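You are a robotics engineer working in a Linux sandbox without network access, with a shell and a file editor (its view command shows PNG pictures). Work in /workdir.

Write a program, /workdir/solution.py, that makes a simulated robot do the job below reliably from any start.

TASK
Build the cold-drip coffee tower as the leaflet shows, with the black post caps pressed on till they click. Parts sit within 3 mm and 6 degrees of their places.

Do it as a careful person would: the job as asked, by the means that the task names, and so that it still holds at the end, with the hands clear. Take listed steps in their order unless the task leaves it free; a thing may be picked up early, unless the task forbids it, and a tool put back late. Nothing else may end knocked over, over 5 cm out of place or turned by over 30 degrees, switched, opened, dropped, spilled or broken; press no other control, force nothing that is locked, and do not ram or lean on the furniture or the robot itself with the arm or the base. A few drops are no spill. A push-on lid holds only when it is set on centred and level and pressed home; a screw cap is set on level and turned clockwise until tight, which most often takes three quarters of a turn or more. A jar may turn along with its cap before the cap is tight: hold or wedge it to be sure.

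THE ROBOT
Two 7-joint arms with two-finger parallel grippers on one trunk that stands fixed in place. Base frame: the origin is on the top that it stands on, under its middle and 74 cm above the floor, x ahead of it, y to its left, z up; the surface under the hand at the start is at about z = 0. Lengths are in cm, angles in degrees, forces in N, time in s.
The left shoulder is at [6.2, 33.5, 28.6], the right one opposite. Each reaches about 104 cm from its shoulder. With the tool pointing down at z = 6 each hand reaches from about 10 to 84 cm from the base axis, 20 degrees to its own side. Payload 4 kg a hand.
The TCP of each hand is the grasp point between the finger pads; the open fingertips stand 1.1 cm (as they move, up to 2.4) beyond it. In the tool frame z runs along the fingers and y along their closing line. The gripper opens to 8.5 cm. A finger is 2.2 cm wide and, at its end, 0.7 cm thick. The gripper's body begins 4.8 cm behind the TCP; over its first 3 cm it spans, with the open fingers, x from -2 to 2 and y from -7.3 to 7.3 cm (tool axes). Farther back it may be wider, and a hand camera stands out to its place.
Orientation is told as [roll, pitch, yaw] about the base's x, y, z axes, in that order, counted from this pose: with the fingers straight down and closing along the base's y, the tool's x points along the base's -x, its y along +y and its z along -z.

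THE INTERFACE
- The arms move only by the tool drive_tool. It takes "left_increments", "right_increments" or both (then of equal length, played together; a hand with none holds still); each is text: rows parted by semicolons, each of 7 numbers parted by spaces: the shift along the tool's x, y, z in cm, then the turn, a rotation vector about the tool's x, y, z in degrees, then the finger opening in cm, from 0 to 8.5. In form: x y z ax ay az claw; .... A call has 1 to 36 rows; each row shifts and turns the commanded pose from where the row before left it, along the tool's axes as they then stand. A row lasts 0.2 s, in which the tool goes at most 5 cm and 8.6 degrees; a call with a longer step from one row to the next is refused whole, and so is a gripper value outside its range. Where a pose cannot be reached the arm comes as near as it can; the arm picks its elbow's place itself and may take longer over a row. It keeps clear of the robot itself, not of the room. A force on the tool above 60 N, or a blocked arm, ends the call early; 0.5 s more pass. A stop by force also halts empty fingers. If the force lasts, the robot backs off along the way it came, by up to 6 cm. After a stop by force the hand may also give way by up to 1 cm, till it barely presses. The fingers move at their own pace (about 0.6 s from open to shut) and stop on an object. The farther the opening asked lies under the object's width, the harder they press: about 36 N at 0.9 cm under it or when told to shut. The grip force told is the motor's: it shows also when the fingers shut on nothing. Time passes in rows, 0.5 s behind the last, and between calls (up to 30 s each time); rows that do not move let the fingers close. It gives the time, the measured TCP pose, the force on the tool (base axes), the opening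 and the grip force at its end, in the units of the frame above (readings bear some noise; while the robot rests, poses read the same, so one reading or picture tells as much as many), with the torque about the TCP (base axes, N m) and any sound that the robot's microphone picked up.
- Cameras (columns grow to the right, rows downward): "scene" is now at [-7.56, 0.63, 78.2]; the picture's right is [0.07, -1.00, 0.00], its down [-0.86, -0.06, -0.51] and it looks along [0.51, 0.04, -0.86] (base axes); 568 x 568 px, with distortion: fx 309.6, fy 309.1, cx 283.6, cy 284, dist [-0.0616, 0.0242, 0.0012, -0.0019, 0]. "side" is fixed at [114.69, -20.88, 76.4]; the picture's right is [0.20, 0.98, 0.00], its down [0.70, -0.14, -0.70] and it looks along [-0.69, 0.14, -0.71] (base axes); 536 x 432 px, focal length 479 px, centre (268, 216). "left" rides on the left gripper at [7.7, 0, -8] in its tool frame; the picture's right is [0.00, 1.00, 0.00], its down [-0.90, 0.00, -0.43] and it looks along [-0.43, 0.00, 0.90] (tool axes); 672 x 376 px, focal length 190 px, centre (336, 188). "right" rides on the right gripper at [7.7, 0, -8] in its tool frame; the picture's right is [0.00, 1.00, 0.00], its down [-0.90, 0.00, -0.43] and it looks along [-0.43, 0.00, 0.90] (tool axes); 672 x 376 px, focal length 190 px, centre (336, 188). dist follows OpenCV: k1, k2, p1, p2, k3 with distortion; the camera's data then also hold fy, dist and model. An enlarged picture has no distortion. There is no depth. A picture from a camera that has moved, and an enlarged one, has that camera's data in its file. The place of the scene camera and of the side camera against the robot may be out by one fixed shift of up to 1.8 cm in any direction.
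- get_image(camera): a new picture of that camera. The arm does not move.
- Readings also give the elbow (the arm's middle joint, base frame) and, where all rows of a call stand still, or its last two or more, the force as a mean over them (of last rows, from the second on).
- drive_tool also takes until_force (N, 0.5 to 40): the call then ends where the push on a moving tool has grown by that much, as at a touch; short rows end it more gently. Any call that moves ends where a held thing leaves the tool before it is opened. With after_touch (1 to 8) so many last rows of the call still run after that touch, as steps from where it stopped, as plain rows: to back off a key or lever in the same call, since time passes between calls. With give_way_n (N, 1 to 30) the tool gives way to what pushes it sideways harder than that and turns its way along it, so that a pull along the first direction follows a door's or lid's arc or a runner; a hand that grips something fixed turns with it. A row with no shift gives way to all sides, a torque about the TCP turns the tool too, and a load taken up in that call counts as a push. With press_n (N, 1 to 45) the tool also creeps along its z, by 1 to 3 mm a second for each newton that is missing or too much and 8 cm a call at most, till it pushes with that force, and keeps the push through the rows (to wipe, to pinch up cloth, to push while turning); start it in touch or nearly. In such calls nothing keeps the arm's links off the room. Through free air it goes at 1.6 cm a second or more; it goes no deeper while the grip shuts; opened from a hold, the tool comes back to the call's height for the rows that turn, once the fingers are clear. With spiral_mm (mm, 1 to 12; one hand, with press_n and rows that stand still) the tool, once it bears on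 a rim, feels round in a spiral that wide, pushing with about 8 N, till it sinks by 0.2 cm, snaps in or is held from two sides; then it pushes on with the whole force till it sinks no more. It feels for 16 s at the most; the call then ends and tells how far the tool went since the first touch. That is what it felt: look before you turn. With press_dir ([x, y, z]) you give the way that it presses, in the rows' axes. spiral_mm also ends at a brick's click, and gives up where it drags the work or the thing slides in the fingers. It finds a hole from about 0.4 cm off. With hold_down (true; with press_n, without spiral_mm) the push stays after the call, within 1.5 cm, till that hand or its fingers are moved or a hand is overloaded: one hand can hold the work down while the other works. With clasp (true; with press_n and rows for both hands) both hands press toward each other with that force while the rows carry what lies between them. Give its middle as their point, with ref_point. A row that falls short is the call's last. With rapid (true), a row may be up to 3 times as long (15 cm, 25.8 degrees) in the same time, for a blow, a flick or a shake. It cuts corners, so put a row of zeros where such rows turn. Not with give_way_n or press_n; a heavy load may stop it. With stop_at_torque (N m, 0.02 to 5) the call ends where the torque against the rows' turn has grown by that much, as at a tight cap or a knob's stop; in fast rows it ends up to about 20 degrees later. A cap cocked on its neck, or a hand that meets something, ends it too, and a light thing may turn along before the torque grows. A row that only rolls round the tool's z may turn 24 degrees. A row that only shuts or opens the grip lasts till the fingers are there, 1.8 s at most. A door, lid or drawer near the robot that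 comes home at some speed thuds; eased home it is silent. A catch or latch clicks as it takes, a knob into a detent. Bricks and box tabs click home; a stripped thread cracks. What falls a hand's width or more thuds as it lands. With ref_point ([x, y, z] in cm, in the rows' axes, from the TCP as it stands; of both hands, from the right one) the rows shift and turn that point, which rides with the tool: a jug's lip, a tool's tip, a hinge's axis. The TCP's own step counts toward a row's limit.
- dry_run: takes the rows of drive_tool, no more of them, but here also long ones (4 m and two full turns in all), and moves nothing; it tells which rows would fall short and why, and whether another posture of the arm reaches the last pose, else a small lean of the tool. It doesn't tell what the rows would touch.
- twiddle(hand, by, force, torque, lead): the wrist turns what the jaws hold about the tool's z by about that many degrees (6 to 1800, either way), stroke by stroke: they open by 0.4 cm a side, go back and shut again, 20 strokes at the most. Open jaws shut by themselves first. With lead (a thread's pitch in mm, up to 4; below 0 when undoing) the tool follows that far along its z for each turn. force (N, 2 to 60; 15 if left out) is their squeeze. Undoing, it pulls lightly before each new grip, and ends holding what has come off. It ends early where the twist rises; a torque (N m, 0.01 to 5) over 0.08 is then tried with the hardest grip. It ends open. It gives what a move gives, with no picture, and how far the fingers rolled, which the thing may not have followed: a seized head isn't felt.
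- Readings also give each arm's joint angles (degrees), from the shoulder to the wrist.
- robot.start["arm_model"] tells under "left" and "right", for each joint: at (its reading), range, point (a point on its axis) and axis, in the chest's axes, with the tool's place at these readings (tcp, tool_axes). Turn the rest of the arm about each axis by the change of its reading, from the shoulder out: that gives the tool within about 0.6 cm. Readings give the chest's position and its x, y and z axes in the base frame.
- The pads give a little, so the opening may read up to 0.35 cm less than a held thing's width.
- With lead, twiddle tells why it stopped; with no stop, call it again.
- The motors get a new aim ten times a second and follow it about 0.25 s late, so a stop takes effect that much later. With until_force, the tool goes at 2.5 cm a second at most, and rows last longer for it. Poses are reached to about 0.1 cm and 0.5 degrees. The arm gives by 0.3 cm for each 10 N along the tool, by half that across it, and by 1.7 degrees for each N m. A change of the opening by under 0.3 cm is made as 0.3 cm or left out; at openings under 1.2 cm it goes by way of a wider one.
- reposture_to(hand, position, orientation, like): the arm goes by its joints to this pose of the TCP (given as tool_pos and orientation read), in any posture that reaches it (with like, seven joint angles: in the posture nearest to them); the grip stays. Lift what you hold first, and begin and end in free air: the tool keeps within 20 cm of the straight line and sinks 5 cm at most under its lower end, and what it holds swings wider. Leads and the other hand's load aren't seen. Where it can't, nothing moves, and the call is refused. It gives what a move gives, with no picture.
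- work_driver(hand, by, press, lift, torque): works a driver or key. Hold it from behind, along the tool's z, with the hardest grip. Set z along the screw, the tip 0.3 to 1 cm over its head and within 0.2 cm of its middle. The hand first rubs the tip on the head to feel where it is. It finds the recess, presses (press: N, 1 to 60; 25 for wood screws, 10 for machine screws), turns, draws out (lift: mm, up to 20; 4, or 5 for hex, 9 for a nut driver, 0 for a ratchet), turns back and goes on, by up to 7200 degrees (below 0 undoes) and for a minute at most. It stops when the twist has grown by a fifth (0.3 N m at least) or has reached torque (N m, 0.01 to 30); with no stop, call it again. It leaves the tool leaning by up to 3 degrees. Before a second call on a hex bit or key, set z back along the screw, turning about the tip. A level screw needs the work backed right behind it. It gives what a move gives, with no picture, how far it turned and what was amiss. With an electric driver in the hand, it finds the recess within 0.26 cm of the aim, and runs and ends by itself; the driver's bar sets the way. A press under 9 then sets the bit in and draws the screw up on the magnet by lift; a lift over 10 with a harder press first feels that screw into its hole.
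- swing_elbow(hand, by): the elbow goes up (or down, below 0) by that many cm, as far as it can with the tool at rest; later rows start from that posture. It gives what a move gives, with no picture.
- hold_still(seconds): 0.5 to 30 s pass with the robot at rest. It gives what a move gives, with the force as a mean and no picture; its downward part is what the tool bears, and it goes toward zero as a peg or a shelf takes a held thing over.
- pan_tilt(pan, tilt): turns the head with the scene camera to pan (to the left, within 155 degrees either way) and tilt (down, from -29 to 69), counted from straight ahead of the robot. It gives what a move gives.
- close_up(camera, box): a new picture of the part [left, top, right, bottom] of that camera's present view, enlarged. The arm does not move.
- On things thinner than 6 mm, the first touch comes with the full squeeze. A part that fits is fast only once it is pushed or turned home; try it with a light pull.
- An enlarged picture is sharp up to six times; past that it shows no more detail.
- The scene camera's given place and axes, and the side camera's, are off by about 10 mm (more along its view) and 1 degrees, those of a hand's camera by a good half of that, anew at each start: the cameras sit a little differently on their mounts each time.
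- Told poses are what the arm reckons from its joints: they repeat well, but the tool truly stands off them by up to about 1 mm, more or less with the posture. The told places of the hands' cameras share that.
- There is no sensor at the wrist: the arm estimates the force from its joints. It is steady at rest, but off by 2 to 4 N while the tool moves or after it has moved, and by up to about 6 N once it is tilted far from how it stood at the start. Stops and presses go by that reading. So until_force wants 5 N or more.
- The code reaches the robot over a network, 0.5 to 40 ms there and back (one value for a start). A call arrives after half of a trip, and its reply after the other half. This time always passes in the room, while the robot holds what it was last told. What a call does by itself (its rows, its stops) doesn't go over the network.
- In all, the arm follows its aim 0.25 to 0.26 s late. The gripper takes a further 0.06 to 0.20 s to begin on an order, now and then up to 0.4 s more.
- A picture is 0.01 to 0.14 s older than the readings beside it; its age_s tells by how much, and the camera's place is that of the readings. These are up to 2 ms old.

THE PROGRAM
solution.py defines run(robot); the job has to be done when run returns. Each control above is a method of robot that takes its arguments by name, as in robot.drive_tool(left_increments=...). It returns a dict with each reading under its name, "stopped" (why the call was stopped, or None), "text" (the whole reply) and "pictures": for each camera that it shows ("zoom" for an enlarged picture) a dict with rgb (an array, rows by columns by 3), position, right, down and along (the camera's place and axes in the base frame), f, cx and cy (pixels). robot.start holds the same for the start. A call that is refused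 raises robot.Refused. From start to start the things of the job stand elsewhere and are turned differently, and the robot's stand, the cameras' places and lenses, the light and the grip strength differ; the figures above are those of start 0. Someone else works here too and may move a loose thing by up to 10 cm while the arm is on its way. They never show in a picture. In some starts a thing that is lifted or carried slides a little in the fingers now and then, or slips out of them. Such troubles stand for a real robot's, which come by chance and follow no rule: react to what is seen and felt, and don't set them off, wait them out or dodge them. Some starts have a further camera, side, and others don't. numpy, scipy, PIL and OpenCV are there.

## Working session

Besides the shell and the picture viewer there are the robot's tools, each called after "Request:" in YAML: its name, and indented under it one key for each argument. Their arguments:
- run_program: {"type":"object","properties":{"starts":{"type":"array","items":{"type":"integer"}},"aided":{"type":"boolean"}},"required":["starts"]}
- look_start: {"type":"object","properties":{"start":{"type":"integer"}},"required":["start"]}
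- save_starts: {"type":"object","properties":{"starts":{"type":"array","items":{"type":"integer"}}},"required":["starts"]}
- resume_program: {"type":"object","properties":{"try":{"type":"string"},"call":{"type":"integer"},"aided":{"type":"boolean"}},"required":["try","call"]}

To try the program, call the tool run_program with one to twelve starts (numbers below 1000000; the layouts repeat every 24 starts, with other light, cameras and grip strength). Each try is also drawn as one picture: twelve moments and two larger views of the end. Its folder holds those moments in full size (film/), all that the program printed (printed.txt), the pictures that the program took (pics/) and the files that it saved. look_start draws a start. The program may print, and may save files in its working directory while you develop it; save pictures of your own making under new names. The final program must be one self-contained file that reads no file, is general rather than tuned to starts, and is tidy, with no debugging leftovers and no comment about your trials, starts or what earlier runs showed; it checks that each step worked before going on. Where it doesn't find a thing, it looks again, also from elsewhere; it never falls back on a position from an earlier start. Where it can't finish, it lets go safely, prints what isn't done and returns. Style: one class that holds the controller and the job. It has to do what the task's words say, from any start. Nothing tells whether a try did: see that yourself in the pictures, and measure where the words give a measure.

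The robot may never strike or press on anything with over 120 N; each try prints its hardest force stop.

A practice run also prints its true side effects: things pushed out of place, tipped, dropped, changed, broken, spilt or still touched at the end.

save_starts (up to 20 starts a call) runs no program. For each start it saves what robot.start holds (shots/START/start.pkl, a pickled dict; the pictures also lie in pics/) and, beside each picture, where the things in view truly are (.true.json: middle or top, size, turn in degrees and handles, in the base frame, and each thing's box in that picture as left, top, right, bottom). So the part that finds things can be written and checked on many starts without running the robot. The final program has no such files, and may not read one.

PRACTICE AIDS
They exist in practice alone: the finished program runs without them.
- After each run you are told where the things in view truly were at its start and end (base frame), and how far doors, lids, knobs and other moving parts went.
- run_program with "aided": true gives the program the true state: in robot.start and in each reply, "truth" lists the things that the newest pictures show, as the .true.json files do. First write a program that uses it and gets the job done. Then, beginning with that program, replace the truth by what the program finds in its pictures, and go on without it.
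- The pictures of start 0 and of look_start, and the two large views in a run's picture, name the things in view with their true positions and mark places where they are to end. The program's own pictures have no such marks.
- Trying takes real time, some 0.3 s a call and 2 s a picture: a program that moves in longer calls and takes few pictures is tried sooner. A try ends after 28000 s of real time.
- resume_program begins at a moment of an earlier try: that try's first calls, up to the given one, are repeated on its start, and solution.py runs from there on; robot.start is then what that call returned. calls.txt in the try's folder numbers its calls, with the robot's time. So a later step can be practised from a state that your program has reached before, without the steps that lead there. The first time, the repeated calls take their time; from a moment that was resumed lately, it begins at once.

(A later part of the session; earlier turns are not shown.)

```bash
cd /workdir; ls; ls src dev; wc -l src/*; cat solution.py
```

```text
all_truth.txt
dev
mont.py
pics
runs
shots
solution.py
src
start0
dev:
__pycache__
base.py
build.py
cal.pkl
cal17_left.npy
cal17_right.npy
collect.py
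data.py
debug.py
drops_heavy.json
e30.py
e31.py
e32.py
e33.py
e34.py
e35.py
ed.py
g1.py
g10.py
g11.py
g12.py
g13.py
g14.py
g15.py
g16.py
g17.py
g18.py
g19.py
g2.py
g20.py
g21.py
g22.py
g23.py
g24.py
g3.py
g30.py
g31.py
g32.py
g33.py
g4.py
g5.py
g6.py
g7.py
g8.py
g9.py
held.py
inst.pkl
m.py
m_base.py
m_prof.py
meas.py
mem.py
mkinst.py
rect.py
resume.txt
sheet.py
show.sh
solution_v2.py
spots.py
src_v1
src_v2
src_v3
src_v4
src_v5
st.py
strip.py
stub.sh
sv.py
t1.py
t2.py
t3.py
t4.py
t5.py
t6.py
t7.py
t8.py
t9.py
tower.py
tp.py
tp2.py
tp3.py
truth.py
ts.py
ts2.py
vt.py

src:
a_head.py
b_geom.py
c_shapes.py
d_vision.py
e_search.py
f_planning.py
g_job.py
   16 src/a_head.py
  114 src/b_geom.py
  214 src/c_shapes.py
  187 src/d_vision.py
  260 src/e_search.py
  228 src/f_planning.py
  859 src/g_job.py
 1878 total
import sys; sys.path.insert(0,'/workdir/dev')
from debug import run
```

```bash
cd /workdir; cat src/g_job.py | head -420
```

```text
# -------------------------------------------------------------------- the job

PICTURE = np.array([672, 376])
PARKING = (44, 44, 38)
PLAIN_POSTURE = [0, 10, 0, 85, 0, 87, 0]
STATIONS = [(57, 44, 38), (58, 14, 38), (32, 12, 38), (36, 34, 38)]
CALIBRATION_VIEWS = [(30, 0, 0), (20, 45, 0), (30, 110, 5), (20, -45, 0), (30, -110, -5)]
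SURVEY_AREA = np.array([(2, -12), (86, 66)])
GLIMPSED, FOUND, SURE, CERTAIN = 0.18, 0.27, 0.38, 0.45
FOUND_CLOSE, SURE_CLOSE = 0.4, 0.62
TOUCH_FORCE, DRAG_FORCE, SEAT_FORCES, CLICK_FORCES = 8, 7, (15, 25), (25, 35, 45, 45)
ARM_GIVE = 0.03
LAST_SHOVE = 1.6
PLAY = 0.06
AWKWARD = 18
EASY_REACH = 66
SETBACKS_PER_STEP, SHIFTS_PER_PART = 11, 5

# Raised where a step does not work out and has to be begun anew.
Setback = RuntimeError


class TowerBuilder:
    """Drives both arms, looks with their cameras, and builds the tower."""

    def __init__(self, robot):
        self.robot = robot
        self.reading = robot.start
        self.hands = [self.describe_hand("left", 1), self.describe_hand("right", -1)]
        self.body = np.vstack([column((-2, 0), 4, 70), *(column(hand.shoulder, 7, 36) for hand in self.hands)])
        self.base = Record(shape=BASE, pose=None)
        self.steps = leaflet_steps(self.base)
        self.fixed, self.loose, self.ghosts = [], [], []
        self.first_tours, self.first_stock = [], []
        self.spots, self.shifts = None, Counter()

    def describe_hand(self, name, side):
        """A hand's record: its camera, its load, the grip on it, and where that lies in the tool's frame (held)."""
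        start = self.robot.start
        joints, picture = start["arm_model"][name]["point"], start["pictures"][name]
        hand = Record(name=name, side=side, opening=8.5, load=None, grip=None, held=None, failures=[],
                      shoulder=np.add(start["chest position"], (*joints[0][:2], joints[1][2])),
                      focal=picture["f"], mount_error=np.eye(4), centre=None)
        hand.mount = inverse(self.tool(hand)) @ self.told_camera(picture)
        return hand

    # Readings and moves

    def tool(self, hand):
        turned_by = Rotation.from_euler("xyz", self.reading[hand.name + "_orientation"], degrees=True)
        return frame(self.reading[hand.name + "_tool_pos"], turned_by.as_matrix() @ FINGERS_DOWN)

    def width(self, hand):
        return min(self.reading[hand.name + "_width"], 8.5)

    def holds(self, hand):
        return hand.load is not None and self.width(hand) > 0.25

    def is_at(self, hand, pose, shift, angle):
        miss = inverse(pose) @ self.tool(hand)
        return np.linalg.norm(miss[:3, 3]) < shift and np.linalg.norm(turn_of(miss[:3, :3])) < angle

    def drive(self, hand, rows, **options):
        """Play rows of shifts and turns; True if none of them was cut short."""
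        for first in range(0, len(rows), 36):
            text = "; ".join(" ".join(f"{value:.4f}" for value in (*row, hand.opening)) for row in rows[first:][:36])
            self.reading = self.robot.drive_tool(**{hand.name + "_increments": text}, **options)
            self.listen()
            self.log_reply(options)
            if self.reading["stopped"]:
                return False
        return True

    def listen(self):
        """Note the click of the cap whose turn it is."""
        step = self.next_step()
        if step and step.shape is CAP and any(word in str(self.reading.get("heard")) for word in ("snap", "click")):
            step.clicked = True

    def move(self, hand, poses, pace=3.6, **options):
        """Go through the poses at so many cm a row, slowing down at corners."""
        rows, last, last_way = [], self.tool(hand), np.zeros(3)
        for pose in poses:
            step, way = inverse(last) @ pose, (pose - last)[:3, 3]
            twist = turn_of(step[:3, :3])
            count = int(np.ceil(max(np.linalg.norm(way), np.linalg.norm(twist) / 2.2) / pace - 0.01))
            if count > 0:
                rows += [np.zeros(6)] * bool(unit(way) @ last_way < 0.5 and way.any() and last_way.any())
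                rows += [np.r_[turn(-twist * k / count) @ step[:3, 3], twist] / count for k in range(count)]
                last, last_way = pose, unit(way)
        return self.drive(hand, rows + [np.zeros(6)], **options)

    def settle(self, hand, goal):
        """Take out what a move has left between the tool and its goal."""
        for _ in range(3):
            if not self.is_at(hand, goal, 0.06, 0.4):
                self.log("      settle", (self.tool(hand) - goal)[:3, 3].round(2), turn_of((inverse(goal) @ self.tool(hand))[:3, :3]).round(1))
                self.move(hand, [goal], 0.6)
        if not self.is_at(hand, goal, 0.3, 2):
            raise Setback(f"the {hand.name} hand falls short")

    def rise(self, hand, height, pace=3.6):
        self.move(hand, [shifted(self.tool(hand), height * Z)], pace)

    def feel_down(self, hand, way):
        """Go down slowly, by this way or till the hand touches something."""
        self.move(hand, [shifted(self.tool(hand), -way * Z)], 0.2, until_force=TOUCH_FORCE)

    def press_down(self, hand, force, **options):
        """Push down with this force, and ease off again."""
        self.drive(hand, np.zeros((8, 6)), press_n=force, press_dir=(-self.tool(hand)[2, :3]).tolist(), **options)
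        self.log("   pressing", self.tool(hand)[:3, 3].round(2), self.reading[hand.name + "_contact_force"])
        self.rise(hand, ARM_GIVE * max(self.reading[hand.name + "_contact_force"][2], 0), 0.3)

    def set_fingers(self, hand, opening):
        hand.opening = float(np.clip(opening, 0, 8.5))
        self.drive(hand, np.zeros((2, 6)))

    def built(self):
        return [step.part for step in self.steps if step.part]

    def obstacles(self, but=None, parts=None):
        """Points all over the robot's body and the things on the table."""
        parts = self.fixed + (self.loose + self.built() if parts is None else parts)
        return np.vstack([self.body, *(place(part.pose, part.shape.skin) for part in parts if part is not but)])

    @staticmethod
    def load_points(hand):
        return None if hand.load is None else place(hand.held, hand.load.shape.skin)

    def route(self, hand, goal):
        return plan_route(hand.shoulder, self.tool(hand), goal, max(hand.opening, self.width(hand)),
                          self.obstacles(), self.load_points(hand))

    def travel(self, hand, goal):
        """Go to a pose through free air."""
        poses = self.route(hand, goal)
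        if poses is None and not self.is_parked(hand):
            self.unfold(hand)
            poses = self.route(hand, goal)
        if poses is None:
            raise Setback(f"the {hand.name} hand finds no free way")
        if not self.move(hand, poses):
            raise Setback(self.reading["stopped"])
        if not self.is_at(hand, goal, 1.2, 4):
            self.log("short", goal[:3, 3].round(1), turn_of(inverse(goal)[:3, :3] @ self.tool(hand)[:3, :3]).round(1), self.reading["text"][:900])
            raise Setback(f"the {hand.name} hand falls short")

    @staticmethod
    def upright(hand, position, twist=0):
        """A pose with the fingers down and the camera on the side away from the shoulder."""
        return frame(position, turn(Z * (180 + twist + bearing(position - hand.shoulder))) @ FINGERS_DOWN)

    def parking(self, hand):
        return self.upright(hand, np.multiply(PARKING, (1, hand.side, 1)))

    def unfold(self, hand):
        """Rise clear of everything and take the plain elbow-up posture at the parking place."""
        self.rise(hand, max(PARKING[2] + 4 - self.tool(hand)[2, 3], 0))
        goal = self.parking(hand)
        self.reading = self.robot.reposture_to(hand=hand.name, position=goal[:3, 3].tolist(), like=PLAIN_POSTURE,
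                                               orientation=[0, 0, float(bearing(-goal[:3, 0]))])

    def twist_of_arm(self, hand):
        """The largest angle among the joints that turn the arm about its own length."""
        return np.abs(self.reading[hand.name + "_joint angles"][:6:2]).max()

    def is_parked(self, hand):
        return self.is_at(hand, self.parking(hand), 1.2, 5)

    def park(self, hand):
        """Go to the parking place, and untwist the arm there if need be."""
        try:
            if not self.is_parked(hand):
                self.travel(hand, self.parking(hand))
        except Setback:
            self.unfold(hand)
        if self.twist_of_arm(hand) > 45:
            self.unfold(hand)

    # Pictures

    @staticmethod
    def told_camera(picture):
        return frame(picture["position"], np.c_[picture["right"], picture["down"], picture["along"]])

    def view_from(self, hand, tool):
        """What the hand's camera would take in at this pose of the tool."""
        return make_view(tool @ hand.mount @ hand.mount_error, hand.focal, PICTURE / 2, PICTURE, tool,
                         self.width(hand), self.load_points(hand))

    def enlarge(self, hand, corner, size):
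        return self.robot.close_up(camera=hand.name, box=np.r_[corner, corner + size].tolist())["pictures"]["zoom"]

    def as_view(self, hand, picture, rgb, distance):
        view = make_view(self.told_camera(picture) @ hand.mount_error, picture["f"], (picture["cx"], picture["cy"]),
                         rgb.shape[1::-1], self.tool(hand), self.width(hand), self.load_points(hand))
        return with_picture(view, rgb, distance)

    def panorama(self, hand):
        """All that the camera sees ahead of the fingers, three times enlarged."""
        size = PICTURE / 3
        tiles = [[self.enlarge(hand, size * (across, down), size) for across in range(3)] for down in range(2)]
        rgb = np.vstack([np.hstack([tile["rgb"] for tile in row]) for row in tiles])
        return self.as_view(hand, tiles[0][0], rgb, self.tool(hand)[2, 3] + 8)

    def close_view(self, hand, parts, margin=0.8):
        """An enlarged picture of the parts."""
        view = self.view_from(hand, self.tool(hand))
        points = np.vstack([place(part.pose, part.shape.edges[:, :3]) for part in parts])
        distance = max(np.median((points - view.eye) @ view.axes[2]), 5)
        pixels = project(view, points).clip(0, PICTURE)
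        extent = np.ptp(pixels, axis=0) + 2 * margin * hand.focal / distance
        size = PICTURE * np.clip(np.max(extent / PICTURE), 1 / 6, 1)
        picture = self.enlarge(hand, ((pixels.min(0) + pixels.max(0) - size) / 2).clip(0, PICTURE - size), size)
        return self.as_view(hand, picture, picture["rgb"], distance)

    def look_at(self, hand, parts, near, margin=0.8):
        """Pictures of the parts from two good places round a pose of the tool, with the fingers down."""
        places, level = [], turn_onto(near[:3, 2], -Z) @ near[:3, :3]
        for shift in grid((-10, -5, 0, 5, 10), span(12, 6), (0, 4, 9, 16)):
            tool = frame(near[:3, 3] + level @ (shift * (1, 1, -1)), level)
            if posture(hand.shoulder, tool)[0] > 1:
                shown = np.mean([share_shown(part, self.view_from(hand, tool)) for part in parts])
                places.append((shown - 0.012 * np.linalg.norm(shift * (1, 1, 1.5)), tool))
        views, obstacles, opening = [], self.obstacles(), max(hand.opening, self.width(hand))
        for _, tool in sorted(places, key=lambda entry: -entry[0]):
            baselines = [np.cross((tool - view.tool)[:3, 3] * (1, 1, 0), parts[0].pose[:3, 2]) for view in views]
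            if (len(views) < 2 and all(np.linalg.norm(baseline) > 9 for baseline in baselines)
                    and clearance(tool, opening, obstacles, TRAY_TOP, self.load_points(hand)) > 1.5
                    and (not views or self.route(hand, tool))):
                self.travel(hand, tool)
                views.append(self.close_view(hand, parts, margin))
        if not views:
            raise Setback(f"the {hand.name} hand finds no place to look from")
        return views

    # Finding things

    def tour(self, hand, attempt):
        """Panoramas of the hand's side of the table, each attempt from other places."""
        shift = (5 * heading(140 * attempt) - 4 * X) * bool(attempt)
        views = []
        for station in STATIONS:
            tool = self.upright(hand, (station + shift) * (1, hand.side, 1), (0, 35, -35)[attempt % 3])
            if self.route(hand, tool):
                self.travel(hand, tool)
                views.append(self.panorama(hand))
        if len(views) < 2:
            raise Setback(f"the {hand.name} hand finds no places to look round from")
        return views

    def calibrate(self, hand, panoramas):
        """Find the base, and from views all round it how the hand's camera truly sits."""
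        stances = upright_stances(BASE, [0])
        base = max((part for view in panoramas for part in find(BASE, stances, [view], (10, -40), (80, 40), 2)),
                   key=lambda part: part.score)
        if base.score < FOUND:
            raise Setback("the base is not to be seen")
        base.pose = standing(base.pose)
        views = []
        for height, twist, aside in CALIBRATION_VIEWS:
            tool = self.upright(hand, base.pose[:3, 3] + (0, aside, height), twist)
            if self.route(hand, tool):
                self.travel(hand, tool)
                views.append(self.close_view(hand, [base], 1.5))
                self.fit_mount(hand, base, views, 1.2, panoramas)
        self.fit_mount(hand, base, views + panoramas, 0.4, [])
        self.log(hand.name, "mount", hand.mount_error[:3, 3].round(2), turn_of(hand.mount_error[:3, :3]).round(2), base.pose[:3, 3].round(2), [round(float(support(BASE, base.pose, [v])), 2) for v in views])
        if len(views) < 3 or min(support(BASE, base.pose, [view]) for view in views) < 0.45:
            hand.mount_error = np.eye(4)
            raise Setback("the views of the base do not agree")
        self.base.pose, hand.centre = base.pose, base.pose[:3, 3]

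    @staticmethod
    def fit_mount(hand, base, views, reach, others):
        """Fit the base and the camera's mount to the views; the other views get the same correction."""
        before = frame(views[0].eye, views[0].axes.T)
        base.pose = fit(BASE, base.pose, views, (1, 1, 0.001, 0.01, 0.01, 3), reach, calibrate=True)
        change = inverse(before) @ frame(views[0].eye, views[0].axes.T)
        hand.mount_error = hand.mount_error @ change
        for view in others:
            camera = frame(view.eye, view.axes.T) @ change
            view.eye, view.axes = camera[:3, 3], camera[:3, :3].T

    def get_ready(self, attempt):
        """Calibrate both cameras, and find the base, the leaflet and the parts."""
        for hand in sorted(self.hands, key=lambda hand: hand.side * self.tool(hand)[1, 3], reverse=attempt % 2 == 1):
            self.unfold(hand)
        tours = []
        for hand in self.hands:
            tours.append(self.tour(hand, attempt))
            self.calibrate(hand, tours[-1])
            self.park(hand)
        stances = upright_stances(LEAFLET, [0])
        sheet = max((part for views in tours for part in find(LEAFLET, stances, views, (0, -45), (60, 45), 4)),
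                    key=lambda part: part.score)
        sheet.pose = squared_up(sheet.pose, sum(tours, []))
        self.log("leaflet", describe(sheet), f"{sheet.score:.2f}")
        self.fixed = [self.base, sheet] if sheet.score > FOUND else [self.base]
        self.take_stock(tours, 14)
        self.first_tours = [[keepsake(view) for view in views] for views in tours]
        self.fixed += [Record(shape=COLLAR, pose=part.pose)
                       for part in self.loose if part.shape is WALNUT_POST and is_upright(part.pose)]

    def survey(self, attempt):
        """Look the table over anew."""
        tours = []
        for hand in self.hands:
            tours.append(self.tour(hand, attempt))
            self.park(hand)
        views = sum(tours, [])
        self.follow_base(views)
        for sheet in [part for part in self.fixed if part.shape is LEAFLET]:
            if support(LEAFLET, sheet.pose, views) < FOUND and self.relocate(sheet, views, 11):
                sheet.pose = squared_up(sheet.pose, views)
        if not any(hand.load for hand in self.hands):
            self.take_stock(tours, 14 + 5 * attempt)

    def follow_base(self, views):
        """Find the base again; what stands on it has moved with it."""
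        def agreement(change):
            return np.mean([support(part.shape, change @ part.pose, views) for part in tower])

        tower, middle = [self.base, *self.built()], self.base.pose[:2, 3]
        found = find(BASE, upright_stances(BASE, [0]), views, middle - 12, middle + 12, 3)[0].pose
        changes = [standing(found, quarter) @ inverse(self.base.pose) for quarter in (0, 90, 180, 270)]
        change = max(changes, key=agreement)
        self.log("base", found[:3, 3].round(2), f"{agreement(change):.2f} old {agreement(np.eye(4)):.2f}")
        if agreement(change) > agreement(np.eye(4)) + 0.06:
            for part in tower:
                part.pose = change @ part.pose
            for hand in self.hands:
                hand.centre = place(change, hand.centre)

    def take_stock(self, tours, count):
        """Find the parts that are still to be built in, from each hand's panoramas."""
        wanted = Counter(step.shape.name for step in self.steps if not step.part)
        shapes = {step.shape.name: step.shape for step in self.steps if not step.part}
        candidates, everywhere = list(self.loose), sum(tours, [])
        for part in candidates:
            part.pose = fit(part.shape, part.pose, everywhere, (0.1, 0.1, 0.05, 1, 1, 1), 0.25)
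            part.score = max(likeness(part.shape, part.pose, views) for views in tours)
            part.merit = self.merit(part)
        for shape in shapes.values():
            candidates += self.look_for(shape, find_at_rest, tours, count)
        sure = Counter(part.shape.name for part in self.select(candidates, wanted) if part.merit > SURE)
        for name in wanted - sure:
            self.log("lacking", name)
            candidates += self.look_for(shapes[name], find_propped, tours, count // 2)
        for part in self.select(candidates, wanted + Counter(3 * list(wanted - sure)), GLIMPSED):
            if not is_upright(part.pose):
                views = max(tours, key=lambda views: support(part.shape, part.pose, views))
                part.pose = refined(part, views, 2.5)
                part.score = likeness(part.shape, part.pose, views)
                part.merit = self.merit(part)
        self.loose = self.select(candidates, wanted)
        if not self.first_stock:
            rivals = [part for part in self.select(candidates, wanted + wanted) if part.merit > SURE]
            self.first_stock = [Record(**vars(part)) for part in self.loose + rivals]
        landmarks = self.fixed + [part for part in self.first_stock if part.merit > CERTAIN]
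        self.spots = bare_spots(everywhere, [part.pose[:3, 3] for part in landmarks]
                                + [hand.shoulder for hand in self.hands])
        self.log_stock(candidates)

    def look_for(self, shape, finder, tours, count):
        """Candidates for a part on the table and, if its turn has come, on the tower."""
        found, step, middle = [], self.next_step(), self.base.pose[:2, 3]
        for hand, views in zip(self.hands, tours):
            found += finder(shape, (0, TRAY_TOP), views, *np.sort(SURVEY_AREA * (1, hand.side), 0), count)
        decks = [part.pose[2, 3] + part.shape.height for part in self.built() if part.shape.folds]
        for floor in [seat_of(step)[2, 3], BASE_TOP, *decks] * (shape is step.shape):
            found += finder(shape, [floor], sum(tours, []), middle - 10, middle + 10, 3)
        for part in found:
            part.merit = self.merit(part)
        return found

    def merit(self, part):
        """A candidate's score, less what speaks against it: its pose, failed grips, and edges seen there before."""
        def matches(others):
            return sum(other.shape is part.shape and same_thing(part, other) for other in others)

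        merit = part.score * plausibility(part.shape, part.pose) * 0.7 ** matches(self.ghosts)
        merit *= 1 if is_upright(part.pose) else 0.9
        if part.score > FOUND and self.first_tours and not matches(self.first_stock):
            before = max(likeness(part.shape, part.pose, views) for views in self.first_tours)
            merit *= 1 - np.clip(before / part.score - 0.25, 0, 0.85)
        return merit

    def select(self, candidates, wanted, least=FOUND):
        """The best candidates, as many of each kind as are wanted."""
        chosen = []
        for part in sorted(candidates, key=lambda part: -part.merit):
            if (part.score > least and sum(other.shape is part.shape for other in chosen) < wanted[part.shape.name]
                    and not any(same_thing(part, other) for other in self.built() + chosen)):
                chosen.append(part)
        return chosen

    def relocate(self, part, views, reach):
        """Measure a part anew near where it was, a loose one in its other rests too; True if it is there."""
        pose = refined(part, views, reach)
        if among(part, self.loose) and support(part.shape, pose, views) < SURE_CLOSE:
            other = other_rest(part, views, reach)
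            if support(part.shape, other, views) > max(support(part.shape, pose, views) + 0.1, FOUND_CLOSE + 0.15):
                pose = other
        self.log(f"   relocate {support(part.shape, pose, views):.2f} tint {tint_match(part.shape, pose, views):.2f}", (pose - part.pose)[:3, 3].round(2))
        seen = support(part.shape, pose, views) > FOUND_CLOSE and tint_match(part.shape, pose, views) > 0.3
        if seen:
            part.pose = pose
        return seen

    def confirm(self, hand, part):
        """A last look that the part still lies where it was measured."""
        view = self.close_view(hand, [part])
        pose = fit(part.shape, part.pose, [view], (0.05, 0.05, 0.05, 0.5, 0.5, 0.5), 0.15)
        self.log(f"   confirm {support(part.shape, pose, [view]):.2f}", (pose - part.pose)[:3, 3].round(2))
        self.keep("confirm", [view], [part])
        if support(part.shape, pose, [view]) < FOUND and share_shown(part, view) > 0.25:
            raise Setback(f"the {part.shape.name} has been moved")
```

```bash
cd /workdir; cat src/g_job.py | sed -n 420,860p
```

```text
    def measure_bearers(self, hand, step, near):
        """Measure the parts that bear a step's part, from round a pose of the tool."""
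        bearers = [under.part for under in step.on]
        views = self.look_at(hand, bearers, near)
        self.keep("seat", views, bearers)
        for under, part in zip(step.on, bearers):
            pose = fit(part.shape, part.pose, views, (0.3, 0.3, 0.04, 1, 1, 1.5), 0.4)
            self.log("   bearer", describe(Record(shape=part.shape, pose=pose)), f"{support(part.shape, pose, views):.2f} moved", (pose - part.pose)[:3, 3].round(2))
            if support(part.shape, pose, views) < 0.2:
                self.doubt(under)
                raise Setback(f"the {part.shape.name} is not where it was")
            part.pose = pose

    def measure_load(self, hand):
        """Measure how the part lies in the fingers, where it may have slid or swung; True if it is seen there."""
        shape, tool = hand.load.shape, self.tool(hand)
        if not self.holds(hand):
            raise Setback(f"the {shape.name} is not in the fingers")
        view = self.close_view(hand, [Record(shape=shape, pose=tool @ hand.held)], 1.2)
        view.load, pad = None, tip_reach(hand.grip.width) * Z
        best = fit(shape, tool @ hand.held, [view], (0.05, 0.04, 0.1, 0.3, 0.5, 0.5), 0.3, tool[:3, :3])
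        best_score = max(support(shape, best, [view]), 0.2) + 0.06
        for slide, swing in grid((0, -0.4, *np.arange(0.4, 7, 0.5)), (0, 5, -5, 12, -12, 22, -22)):
            guess = shifted(tool @ frame(pad, turn(Y * swing)) @ frame(-pad) @ hand.held, -slide * Z)
            if fills_grip(shape, inverse(tool) @ guess, self.width(hand)):
                pose = fit(shape, guess, [view], (0.08, 0.04, 0.3, 0.3, 2, 1), 0.3, tool[:3, :3])
                score = support(shape, pose, [view]) - 0.02 * (min(abs(slide), 2.5) + abs(swing) / shape.height)
                if score > best_score:
                    best, best_score = pose, score
        self.log_held(hand, best, support(shape, best, [view]), view)
        seen = support(shape, best, [view]) > FOUND
        if seen:
            hand.held = inverse(tool) @ best
        return seen

    # Handling

    def next_step(self):
        return next((step for step in self.steps if not is_done(step)), None)

    def exposed(self):
        """The steps whose parts are built in, but neither covered nor clicked fast."""
        return [step for step in self.steps if step.part and not step.clicked
                and not any(other.part and among(step, other.covers) for other in self.steps)]

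    def doubt(self, step):
        """Count a step's part as loose again, if it is exposed."""
        if among(step, self.exposed()):
            self.loose.append(step.part)
            step.part = None

    def choose(self, parts, hands, target, budget=COST_LIMIT):
        """The best plan to bring one of the parts to a pose, or None; one that is there already comes first."""
        def effort(plan):
            way = np.linalg.norm((plan.part.pose - target)[:2, 3])
            return plan.cost + min(way, 12) + np.linalg.norm(plan.part.pose[:3, 3] - plan.hand.shoulder) / 40

        plans = []
        for part in parts:
            obstacles = self.obstacles(but=part)
            plans += [plan_transfer(takes(hand, part, obstacles), target, obstacles, budget) for hand in hands]
        return min(filter(None, plans), key=effort, default=None)

    def is_handy(self, shape, pose):
        """Whether a part at this pose can be built in with ease when its turn comes."""
        turn_index = max(k for k, step in enumerate(self.steps) if step.shape is shape)
        tower, part = finished_tower(self.base), Record(shape=shape, pose=pose)
        later = [other for other in self.loose if among(other.shape, [top.shape for top in tower[turn_index + 1:]])]
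        obstacles = self.obstacles(parts=tower[:turn_index] + later)
        return any(plan_transfer(takes(hand, part, obstacles), tower[turn_index].pose, obstacles, AWKWARD)
                   for hand in self.hands)

    def free_rests(self, part, hands):
        """Poses on bare spots of the table in which one of the hands could leave the part, the roomiest first."""
        spots, radii = self.spots
        others = cKDTree(self.obstacles(but=part, parts=finished_tower(self.base) + self.loose))
        room = np.minimum(others.query(spots + 2 * Z)[0], others.query(spots + 12 * Z)[0] - 3)
        stretch = np.min([np.linalg.norm((spots - hand.shoulder)[:, :2], axis=1) for hand in hands], 0)
        nearest, tried, found = cKDTree(spots), np.flatnonzero((radii > 1.8) & (stretch < EASY_REACH))[::3], []
        for rest, own_merit in rests_of(part.shape):
            footprint = place(rest, part.shape.skin[::len(part.shape.skin) // 40 + 1]) * (1, 1, 0)
            margins = np.minimum(radii, room - 1)[nearest.query(spots[tried, None] + footprint)[1]].min(1)
            merit = 3 * np.minimum(margins, 3.5) + np.minimum(room[tried], 14) - np.abs(spots[tried, 0] - 45) / 8
            merit[margins < 0.9] = -np.inf
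            for _ in range(4):
                if merit.max(initial=-np.inf) > -np.inf:
                    spot = spots[tried[np.argmax(merit)]]
                    found.append((merit.max() + own_merit, shifted(rest, spot)))
                    merit[np.linalg.norm(spots[tried] - spot, axis=1) < 12] = -np.inf
        return [pose for _, pose in sorted(found, key=lambda entry: -entry[0])]

    def plan_shift(self, part):
        """A plan to leave an awkward part where it is handy, or at least less overturned; or None."""
        obstacles, second_best, least_tilt = self.obstacles(but=part), None, tilt_of(part.pose) - 20
        ways = [list(takes(hand, part, obstacles)) for hand in self.hands]
        for pose in self.free_rests(part, self.hands) if any(ways) else ():
            plans = [plan_transfer(ways_of_hand, pose, obstacles) for ways_of_hand in ways]
            plan = min(filter(None, plans), key=lambda plan: plan.cost, default=None)
            rest = settled(part.shape, pose)
            if plan and self.is_handy(part.shape, rest):
                return plan
            if plan and tilt_of(rest) < least_tilt:
                second_best, least_tilt = plan, tilt_of(rest)
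        return second_best

    def make_handy(self, part):
        """Shift a part that lies badly, or that the tower would shut in, if that can be done now."""
        part.handy = part.handy or self.is_handy(part.shape, part.pose)
        plan = None if part.handy else self.plan_shift(part)
        if plan:
            self.log("shift to", describe(Record(shape=part.shape, pose=plan.target)))
            self.shifts[part.shape.name] += 1
            self.pick(plan, 5)
            self.set_down(plan.hand, [plan.target])
        return plan is not None

    def drag_clear(self, part):
        """Drag a part that leaves the fingers no room toward the open, with the shut fingertips on top of it."""
        obstacles = self.obstacles(but=part)
        drags = [drag for hand in self.hands if (drag := plan_drag(hand, part, obstacles, *self.spots))]
        if not drags:
            return
        hand = min(drags, key=lambda drag: drag.cost).hand
        self.clear_way(hand)
        seen = self.relocate(part, self.look_at(hand, [part], self.upright(hand, part.pose[:3, 3] + 10 * Z), 2.5), 2)
        drag = seen and plan_drag(hand, part, obstacles, *self.spots)
        if not drag:
            self.ghosts.append(Record(**vars(part)))
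            return
        self.log("drag", describe(part), drag.way.round(1), f"lean {angle_between(drag.tool[:3, 2], -Z):.0f}")
        hand.failures.append(drag.tool)
        self.set_fingers(hand, 0)
        self.travel(hand, drag.tool @ frame(-3 * Z))
        self.move(hand, [shifted(drag.tool, -0.3 * Z)], 0.2, until_force=DRAG_FORCE)
        self.move(hand, [shifted(self.tool(hand), drag.way)], 0.4,
                  press_n=DRAG_FORCE, press_dir=(-self.tool(hand)[2, :3]).tolist())
        self.move(hand, [self.tool(hand) @ frame(-4 * Z)], 1.2)

    def clear_way(self, hand):
        """Get the other hand out of this one's way, and this one's arm untwisted if it is empty."""
        for other in self.hands:
            if other is not hand or (self.twist_of_arm(hand) > 110 and not hand.load):
                self.park(other)

    def pick(self, plan, lift):
        """Measure the plan's part from close by, grip it and lift it."""
        hand, part = plan.hand, plan.part
        self.log(f"{part.shape.name}, {hand.name} hand, t {self.reading['t']}", self.reading[hand.name + "_joint angles"])
        self.clear_way(hand)
        hand.opening = plan.grip.opening
        try:
            views = self.look_at(hand, [part], shifted(plan.take, 8 * Z), 2.5)
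            seen = self.relocate(part, views, 2)
            self.keep("near", views, [part])
            if not seen:
                raise Setback(f"the {part.shape.name} has gone from its place")
            closer = self.choose([part], [hand], plan.target)
            if closer is None:
                raise Setback(f"the fingers find no room at the {part.shape.name}")
            plan = closer
            self.log("  ", describe(part), f"cost {plan.cost:.1f} grip {plan.grip.cost:.1f} pitch {angle_between(plan.grip.tool[:3, 2], -Z):.0f} lean {angle_between(plan.take[:3, 2], -Z):.0f}")
            self.grasp(plan)
        except Setback:
            hand.failures.append(plan.take)
            self.ghosts.append(Record(shape=part.shape, pose=part.pose))
            raise
        self.loose = [other for other in self.loose if other is not part]
        hand.load, hand.held = part, inverse(self.tool(hand)) @ plan.take @ inverse(plan.grip.tool)
        self.rise(hand, 2.5, 0.8)
        self.rise(hand, lift - 2.5)
        self.measure_load(hand)

    def grasp(self, plan):
        """Close the fingers on the plan's part; their width tells whether they have it."""
        hand, part = plan.hand, plan.part
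        hand.grip, hand.opening = plan.grip, plan.grip.opening
        clear = backed_off(plan.take, part, plan.grip)
        self.travel(hand, clear)
        self.settle(hand, clear)
        self.confirm(hand, part)
        try:
            if not self.move(hand, [plan.take], 0.5, until_force=TOUCH_FORCE):
                self.log("   met at", (inverse(plan.take) @ self.tool(hand))[:3, 3].round(2), self.reading[hand.name + "_contact_force"])
                if not self.is_at(hand, plan.take, plan.grip.bite + 0.1, 4):
                    raise Setback(f"the fingers met something at the {part.shape.name}")
            self.confirm(hand, part)
            self.set_fingers(hand, 0)
            self.log("   grip", self.width(hand), self.reading[hand.name + "_grasp_force"], self.reading[hand.name + "_contact_force"], (inverse(plan.take) @ self.tool(hand))[:3, 3].round(2))
            if not -min(0.6, plan.grip.width / 2) < self.width(hand) - plan.grip.width < 0.3:
                raise Setback(f"the fingers did not close on the {part.shape.name}")
        except Setback:
            self.let_go(hand, part)
            raise

    def let_go(self, hand, part):
        """Open the fingers and draw them back from the part."""
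        self.set_fingers(hand, hand.grip.opening)
        hand.load = None
        self.move(hand, [backed_off(self.tool(hand), part, hand.grip)], 1.2)

    def hold_at(self, hand, pose):
        """The best pose of the tool that has the hand's load at this pose, or None."""
        grip = Record(**{**vars(hand.grip), "tool": inverse(hand.held)})
        return best_hold(hand, hand.load.shape, pose, grip, self.obstacles(), np.inf)[1]

    def set_down(self, hand, rests):
        """Leave the hand's load on the table, at the first of these poses that the hand can bring it to.

        One that has slid out of sight, deep into the hand, is let down between the barely opened fingers.
        """
        part = hand.load
        tools = (self.hold_at(hand, shifted(pose, hover * Z)) for hover in (0.6, 2.5) for pose in rests)
        tool = next((tool for tool in tools if tool is not None
                     and (not self.is_parked(hand) or self.route(hand, shifted(tool, 2.5 * Z)))), None)
        if tool is None:
            raise Setback(f"the {part.shape.name} cannot be set down from this grip")
        self.travel(hand, shifted(tool, 2.5 * Z))
        pose = shifted(tool @ hand.held, 1.5 * Z)
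        seen = self.measure_load(hand)
        self.move(hand, [pose @ inverse(hand.held)], 0.8)
        self.feel_down(hand, place(pose, part.shape.skin)[:, 2].min() + 0.5)
        part.pose, part.handy = self.tool(hand) @ hand.held, False
        self.log("   set down", describe(part), self.reading[hand.name + "_contact_force"])
        self.loose.append(part)
        if not seen:
            self.set_fingers(hand, hand.grip.width + 0.3)
        self.let_go(hand, part)
        part.pose = settled(part.shape, part.pose)
        if not self.relocate(part, self.look_at(hand, [part], shifted(self.tool(hand), 3 * Z), 3), 3):
            raise Setback(f"the {part.shape.name} did not stay where it was put")

    def height_over(self, hand, step):
        """How far the hand's load is above the step's seat."""
        return (self.tool(hand) @ hand.held - seat_of(step))[2, 3]

    def line_up(self, hand, step, like):
        """Bring the part to just above the mouth of its seat, the tool turned most like a given pose.

        The seat's play is used to lead the tower back toward the middle of its base.
        """
        def above(height):
            drift = (np.mean([under.part.pose[:3, 3] for under in step.on], 0) - hand.centre) * (1, 1, 0)
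            seat = shifted(aligned(step.shape, seat_of(step), like @ hand.held), -np.clip(drift / 2, -PLAY, PLAY))
            return shifted(seat, (step.depth + height) * Z) @ inverse(hand.held)

        self.measure_bearers(hand, step, above(3))
        seen = self.measure_load(hand)
        self.travel(hand, above(2.5))
        if not (self.measure_load(hand) or seen):
            raise Setback(f"the {step.shape.name} is not to be seen between the pads")
        self.move(hand, [above(0.4)], 0.8)
        self.settle(hand, above(0.4))

    def lower(self, hand, step, force):
        """Lower the part into its seat, and press it in where it sticks; True if it went home.

        A part that has slid in the fingers is lowered till its seat is felt.
        """
        def sticks(height):
            return not step.clicked and self.height_over(hand, step) > height

        slid = np.linalg.norm((hand.held @ hand.grip.tool)[:3, 3])
        self.feel_down(hand, self.height_over(hand, step) + 3 * SEATED * (slid > 0.6))
        self.log("   touch at", (self.tool(hand) @ hand.held - seat_of(step))[:3, 3].round(2), self.reading[hand.name + "_contact_force"], f"lean {angle_between(self.tool(hand)[:3, 2], -Z):.0f}")
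        if step.shape is CAP and self.holds(hand):
            self.press_down(hand, SEAT_FORCES[0])
        for spiral in ({}, {"spiral_mm": 4}):
            if sticks(SEATED * 2 / 3):
                self.measure_load(hand)
            if sticks(SEATED if spiral or step.shape is CAP else SEATED * 2 / 3):
                self.press_down(hand, force, **spiral)
                self.log("   pressed to", spiral, (self.tool(hand) @ hand.held - seat_of(step))[:3, 3].round(2), self.reading[hand.name + "_contact_force"])
        if not step.clicked and (abs(self.height_over(hand, step)) > SEATED or not self.holds(hand)):
            self.measure_load(hand)
        return step.clicked or -2 * SEATED <= self.height_over(hand, step) <= SEATED

    def put(self, hand, step):
        """Seat the hand's load, at the second go with more force, and let go of it."""
        part, like = hand.load, self.hold_at(hand, seat_of(step))
        if like is None:
            raise Setback(f"the {part.shape.name} cannot be seated from this grip")
        self.clear_way(hand)
        try:
            for force in SEAT_FORCES:
                self.line_up(hand, step, like)
                if self.lower(hand, step, force):
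                    part.pose, step.part = self.tool(hand) @ hand.held, part
                    return self.let_go(hand, part)
                self.rise(hand, step.depth + 3 - self.height_over(hand, step), 0.8)
            raise Setback(f"the {part.shape.name} does not go into its seat")
        except Setback:
            if self.holds(hand):
                hand.failures.append(like)
            raise

    def check(self, hand, step, near):
        """Look, from round a pose of the tool, that the part sits in its place."""
        part = step.part
        views = self.look_at(hand, [part], near)
        seen = self.relocate(part, views, 0.8)
        self.log("   check", part.shape.name, (part.pose - seat_of(step))[:3, 3].round(2), f"tilt {angle_between(part.pose[:3, 2], Z):.1f}")
        self.log_truth(hand, part)
        self.keep("check", views, [part])
        if seen and not is_home(part, step):
            self.measure_bearers(hand, step, self.tool(hand))
        if not step.clicked and not (seen and is_home(part, step)):
            self.doubt(step)
            raise Setback(f"the {part.shape.name} does not sit in its place")

    def nearer_hand(self, part):
        """The empty hand that is nearer to a part, with its way cleared."""
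        hand = min((hand for hand in self.hands if not hand.load),
                   key=lambda hand: np.linalg.norm(part.pose[:3, 3] - hand.shoulder))
        self.clear_way(hand)
        return hand

    def inspect(self, step):
        """Check a part that was built in earlier."""
        hand = self.nearer_hand(step.part)
        self.check(hand, step, self.upright(hand, place(step.part.pose, Z * (step.shape.height + 5))))

    def click_home(self, step):
        """Press on a cap's crown with the shut fingertips, harder and harder, till it clicks."""
        hand = self.nearer_hand(step.part)
        self.set_fingers(hand, 0)
        above = self.upright(hand, place(step.part.pose, Z * (CAP.height + tip_reach(0) + 1.2)))
        self.travel(hand, above)
        self.settle(hand, above)
        self.feel_down(hand, 2)
        self.log(f"   crown at {self.tool(hand)[2, 3] - above[2, 3] + 1.2:.2f}")
        for force in CLICK_FORCES:
            if not step.clicked:
                self.press_down(hand, force)
                self.log(f"   {force} N: {self.tool(hand)[2, 3] - above[2, 3] + 1.2:.2f}", step.clicked, self.reading[hand.name + "_contact_force"])
        if not step.clicked:
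            self.rise(hand, -LAST_SHOVE, 0.15)
            self.log("   shove", step.clicked, self.reading[hand.name + "_contact_force"])
        self.move(hand, [above], 0.8)
        self.set_fingers(hand, 4)
        self.check(hand, step, shifted(above, 3 * Z))
        if not step.clicked:
            raise Setback("the post cap does not click")

    def fetch(self, step):
        """Take up a part for the step; gives the hand that holds it."""
        for part in sorted(self.loose, key=lambda part: part.shape is step.shape):
            while self.shifts[part.shape.name] < SHIFTS_PER_PART and self.make_handy(part):
                pass
        plan = self.choose([part for part in self.loose if part.shape is step.shape], self.hands, seat_of(step))
        if plan is None:
            for part in [part for part in self.loose if part.shape is step.shape][:1]:
                self.drag_clear(part)
            raise Setback(f"no {step.shape.name} is in sight and reach")
        self.pick(plan, max(step.depth + 1.5, 5))
        return plan.hand

    def build_in(self, step):
        """Do a step; a part that is found in its seat already is only looked at."""
        seated = [part for part in self.loose if part.shape is step.shape and is_home(part, step)]
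        if seated and not step.part:
            self.loose = [part for part in self.loose if part is not seated[0]]
            step.part = seated[0]
            self.inspect(step)
        elif not step.part:
            hand = next((hand for hand in self.hands if hand.load), None) or self.fetch(step)
            self.put(hand, step)
            self.check(hand, step, shifted(self.tool(hand), 3 * Z))
        if not is_done(step):
            self.click_home(step)

    # Setbacks and the whole job

    def withdraw(self):
        """Take both hands out of the way, with what they still hold."""
        for hand in self.hands:
            if not self.holds(hand):
                hand.load = None
            if not self.is_parked(hand):
                self.rise(hand, 4, 1.2)
            self.park(hand)
            if not hand.load:
                hand.opening = 8.5

    def empty_hands(self):
        """Set down what the hands hold on bare spots of the table."""
        for hand in self.hands:
            if hand.load:
                self.set_down(hand, [*self.free_rests(hand.load, [hand]), hand.load.pose])
                self.park(hand)

    def recover(self, step, attempt):
        """After a setback, find out anew where things are and that the tower is still whole."""
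        self.withdraw()
        usable = [hand.load.shape is step.shape and self.measure_load(hand) for hand in self.hands if hand.load]
        if attempt % 2 == 0 or not all(usable):
            self.empty_hands()
        self.survey(max(attempt - 1, 0))
        for built in self.exposed():
            self.inspect(built)

    def build(self):
        """Work through the leaflet, beginning a step anew after each setback."""
        setbacks, troubled = Counter(), False
        while (step := self.next_step()) and setbacks[id(step)] <= SETBACKS_PER_STEP:
            attempt = setbacks[id(step)]
            try:
                self.checkpoint(troubled)
                if not self.fixed:
                    self.get_ready(attempt)
                elif troubled:
                    self.recover(step, attempt)
                else:
                    self.build_in(step)
                troubled = False
            except (Setback, self.robot.Refused) as setback:
                print(f"Setback at the {step.shape.name}: {setback}")
                self.log("SETBACK", setback, self.reading["t"])
                setbacks[id(step)] += 1
                troubled = True
        self.finish()

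    def finish(self):
        """Leave the hands empty and clear, and tell what isn't done."""
        try:
            self.withdraw()
            self.empty_hands()
        except (Setback, self.robot.Refused) as setback:
            print(f"Setback at the end: {setback}")
        for hand in self.hands:
            if hand.load:
                self.feel_down(hand, self.tool(hand)[2, 3])
                self.let_go(hand, Record(shape=hand.load.shape, pose=self.tool(hand) @ hand.held))
                self.rise(hand, PARKING[2] - self.tool(hand)[2, 3])
        missing = [step.shape.name for step in self.steps if not is_done(step)]
        print("Not built in: " + ", ".join(missing) if missing else "The tower is built.")


def run(robot):
    TowerBuilder(robot).build()
```

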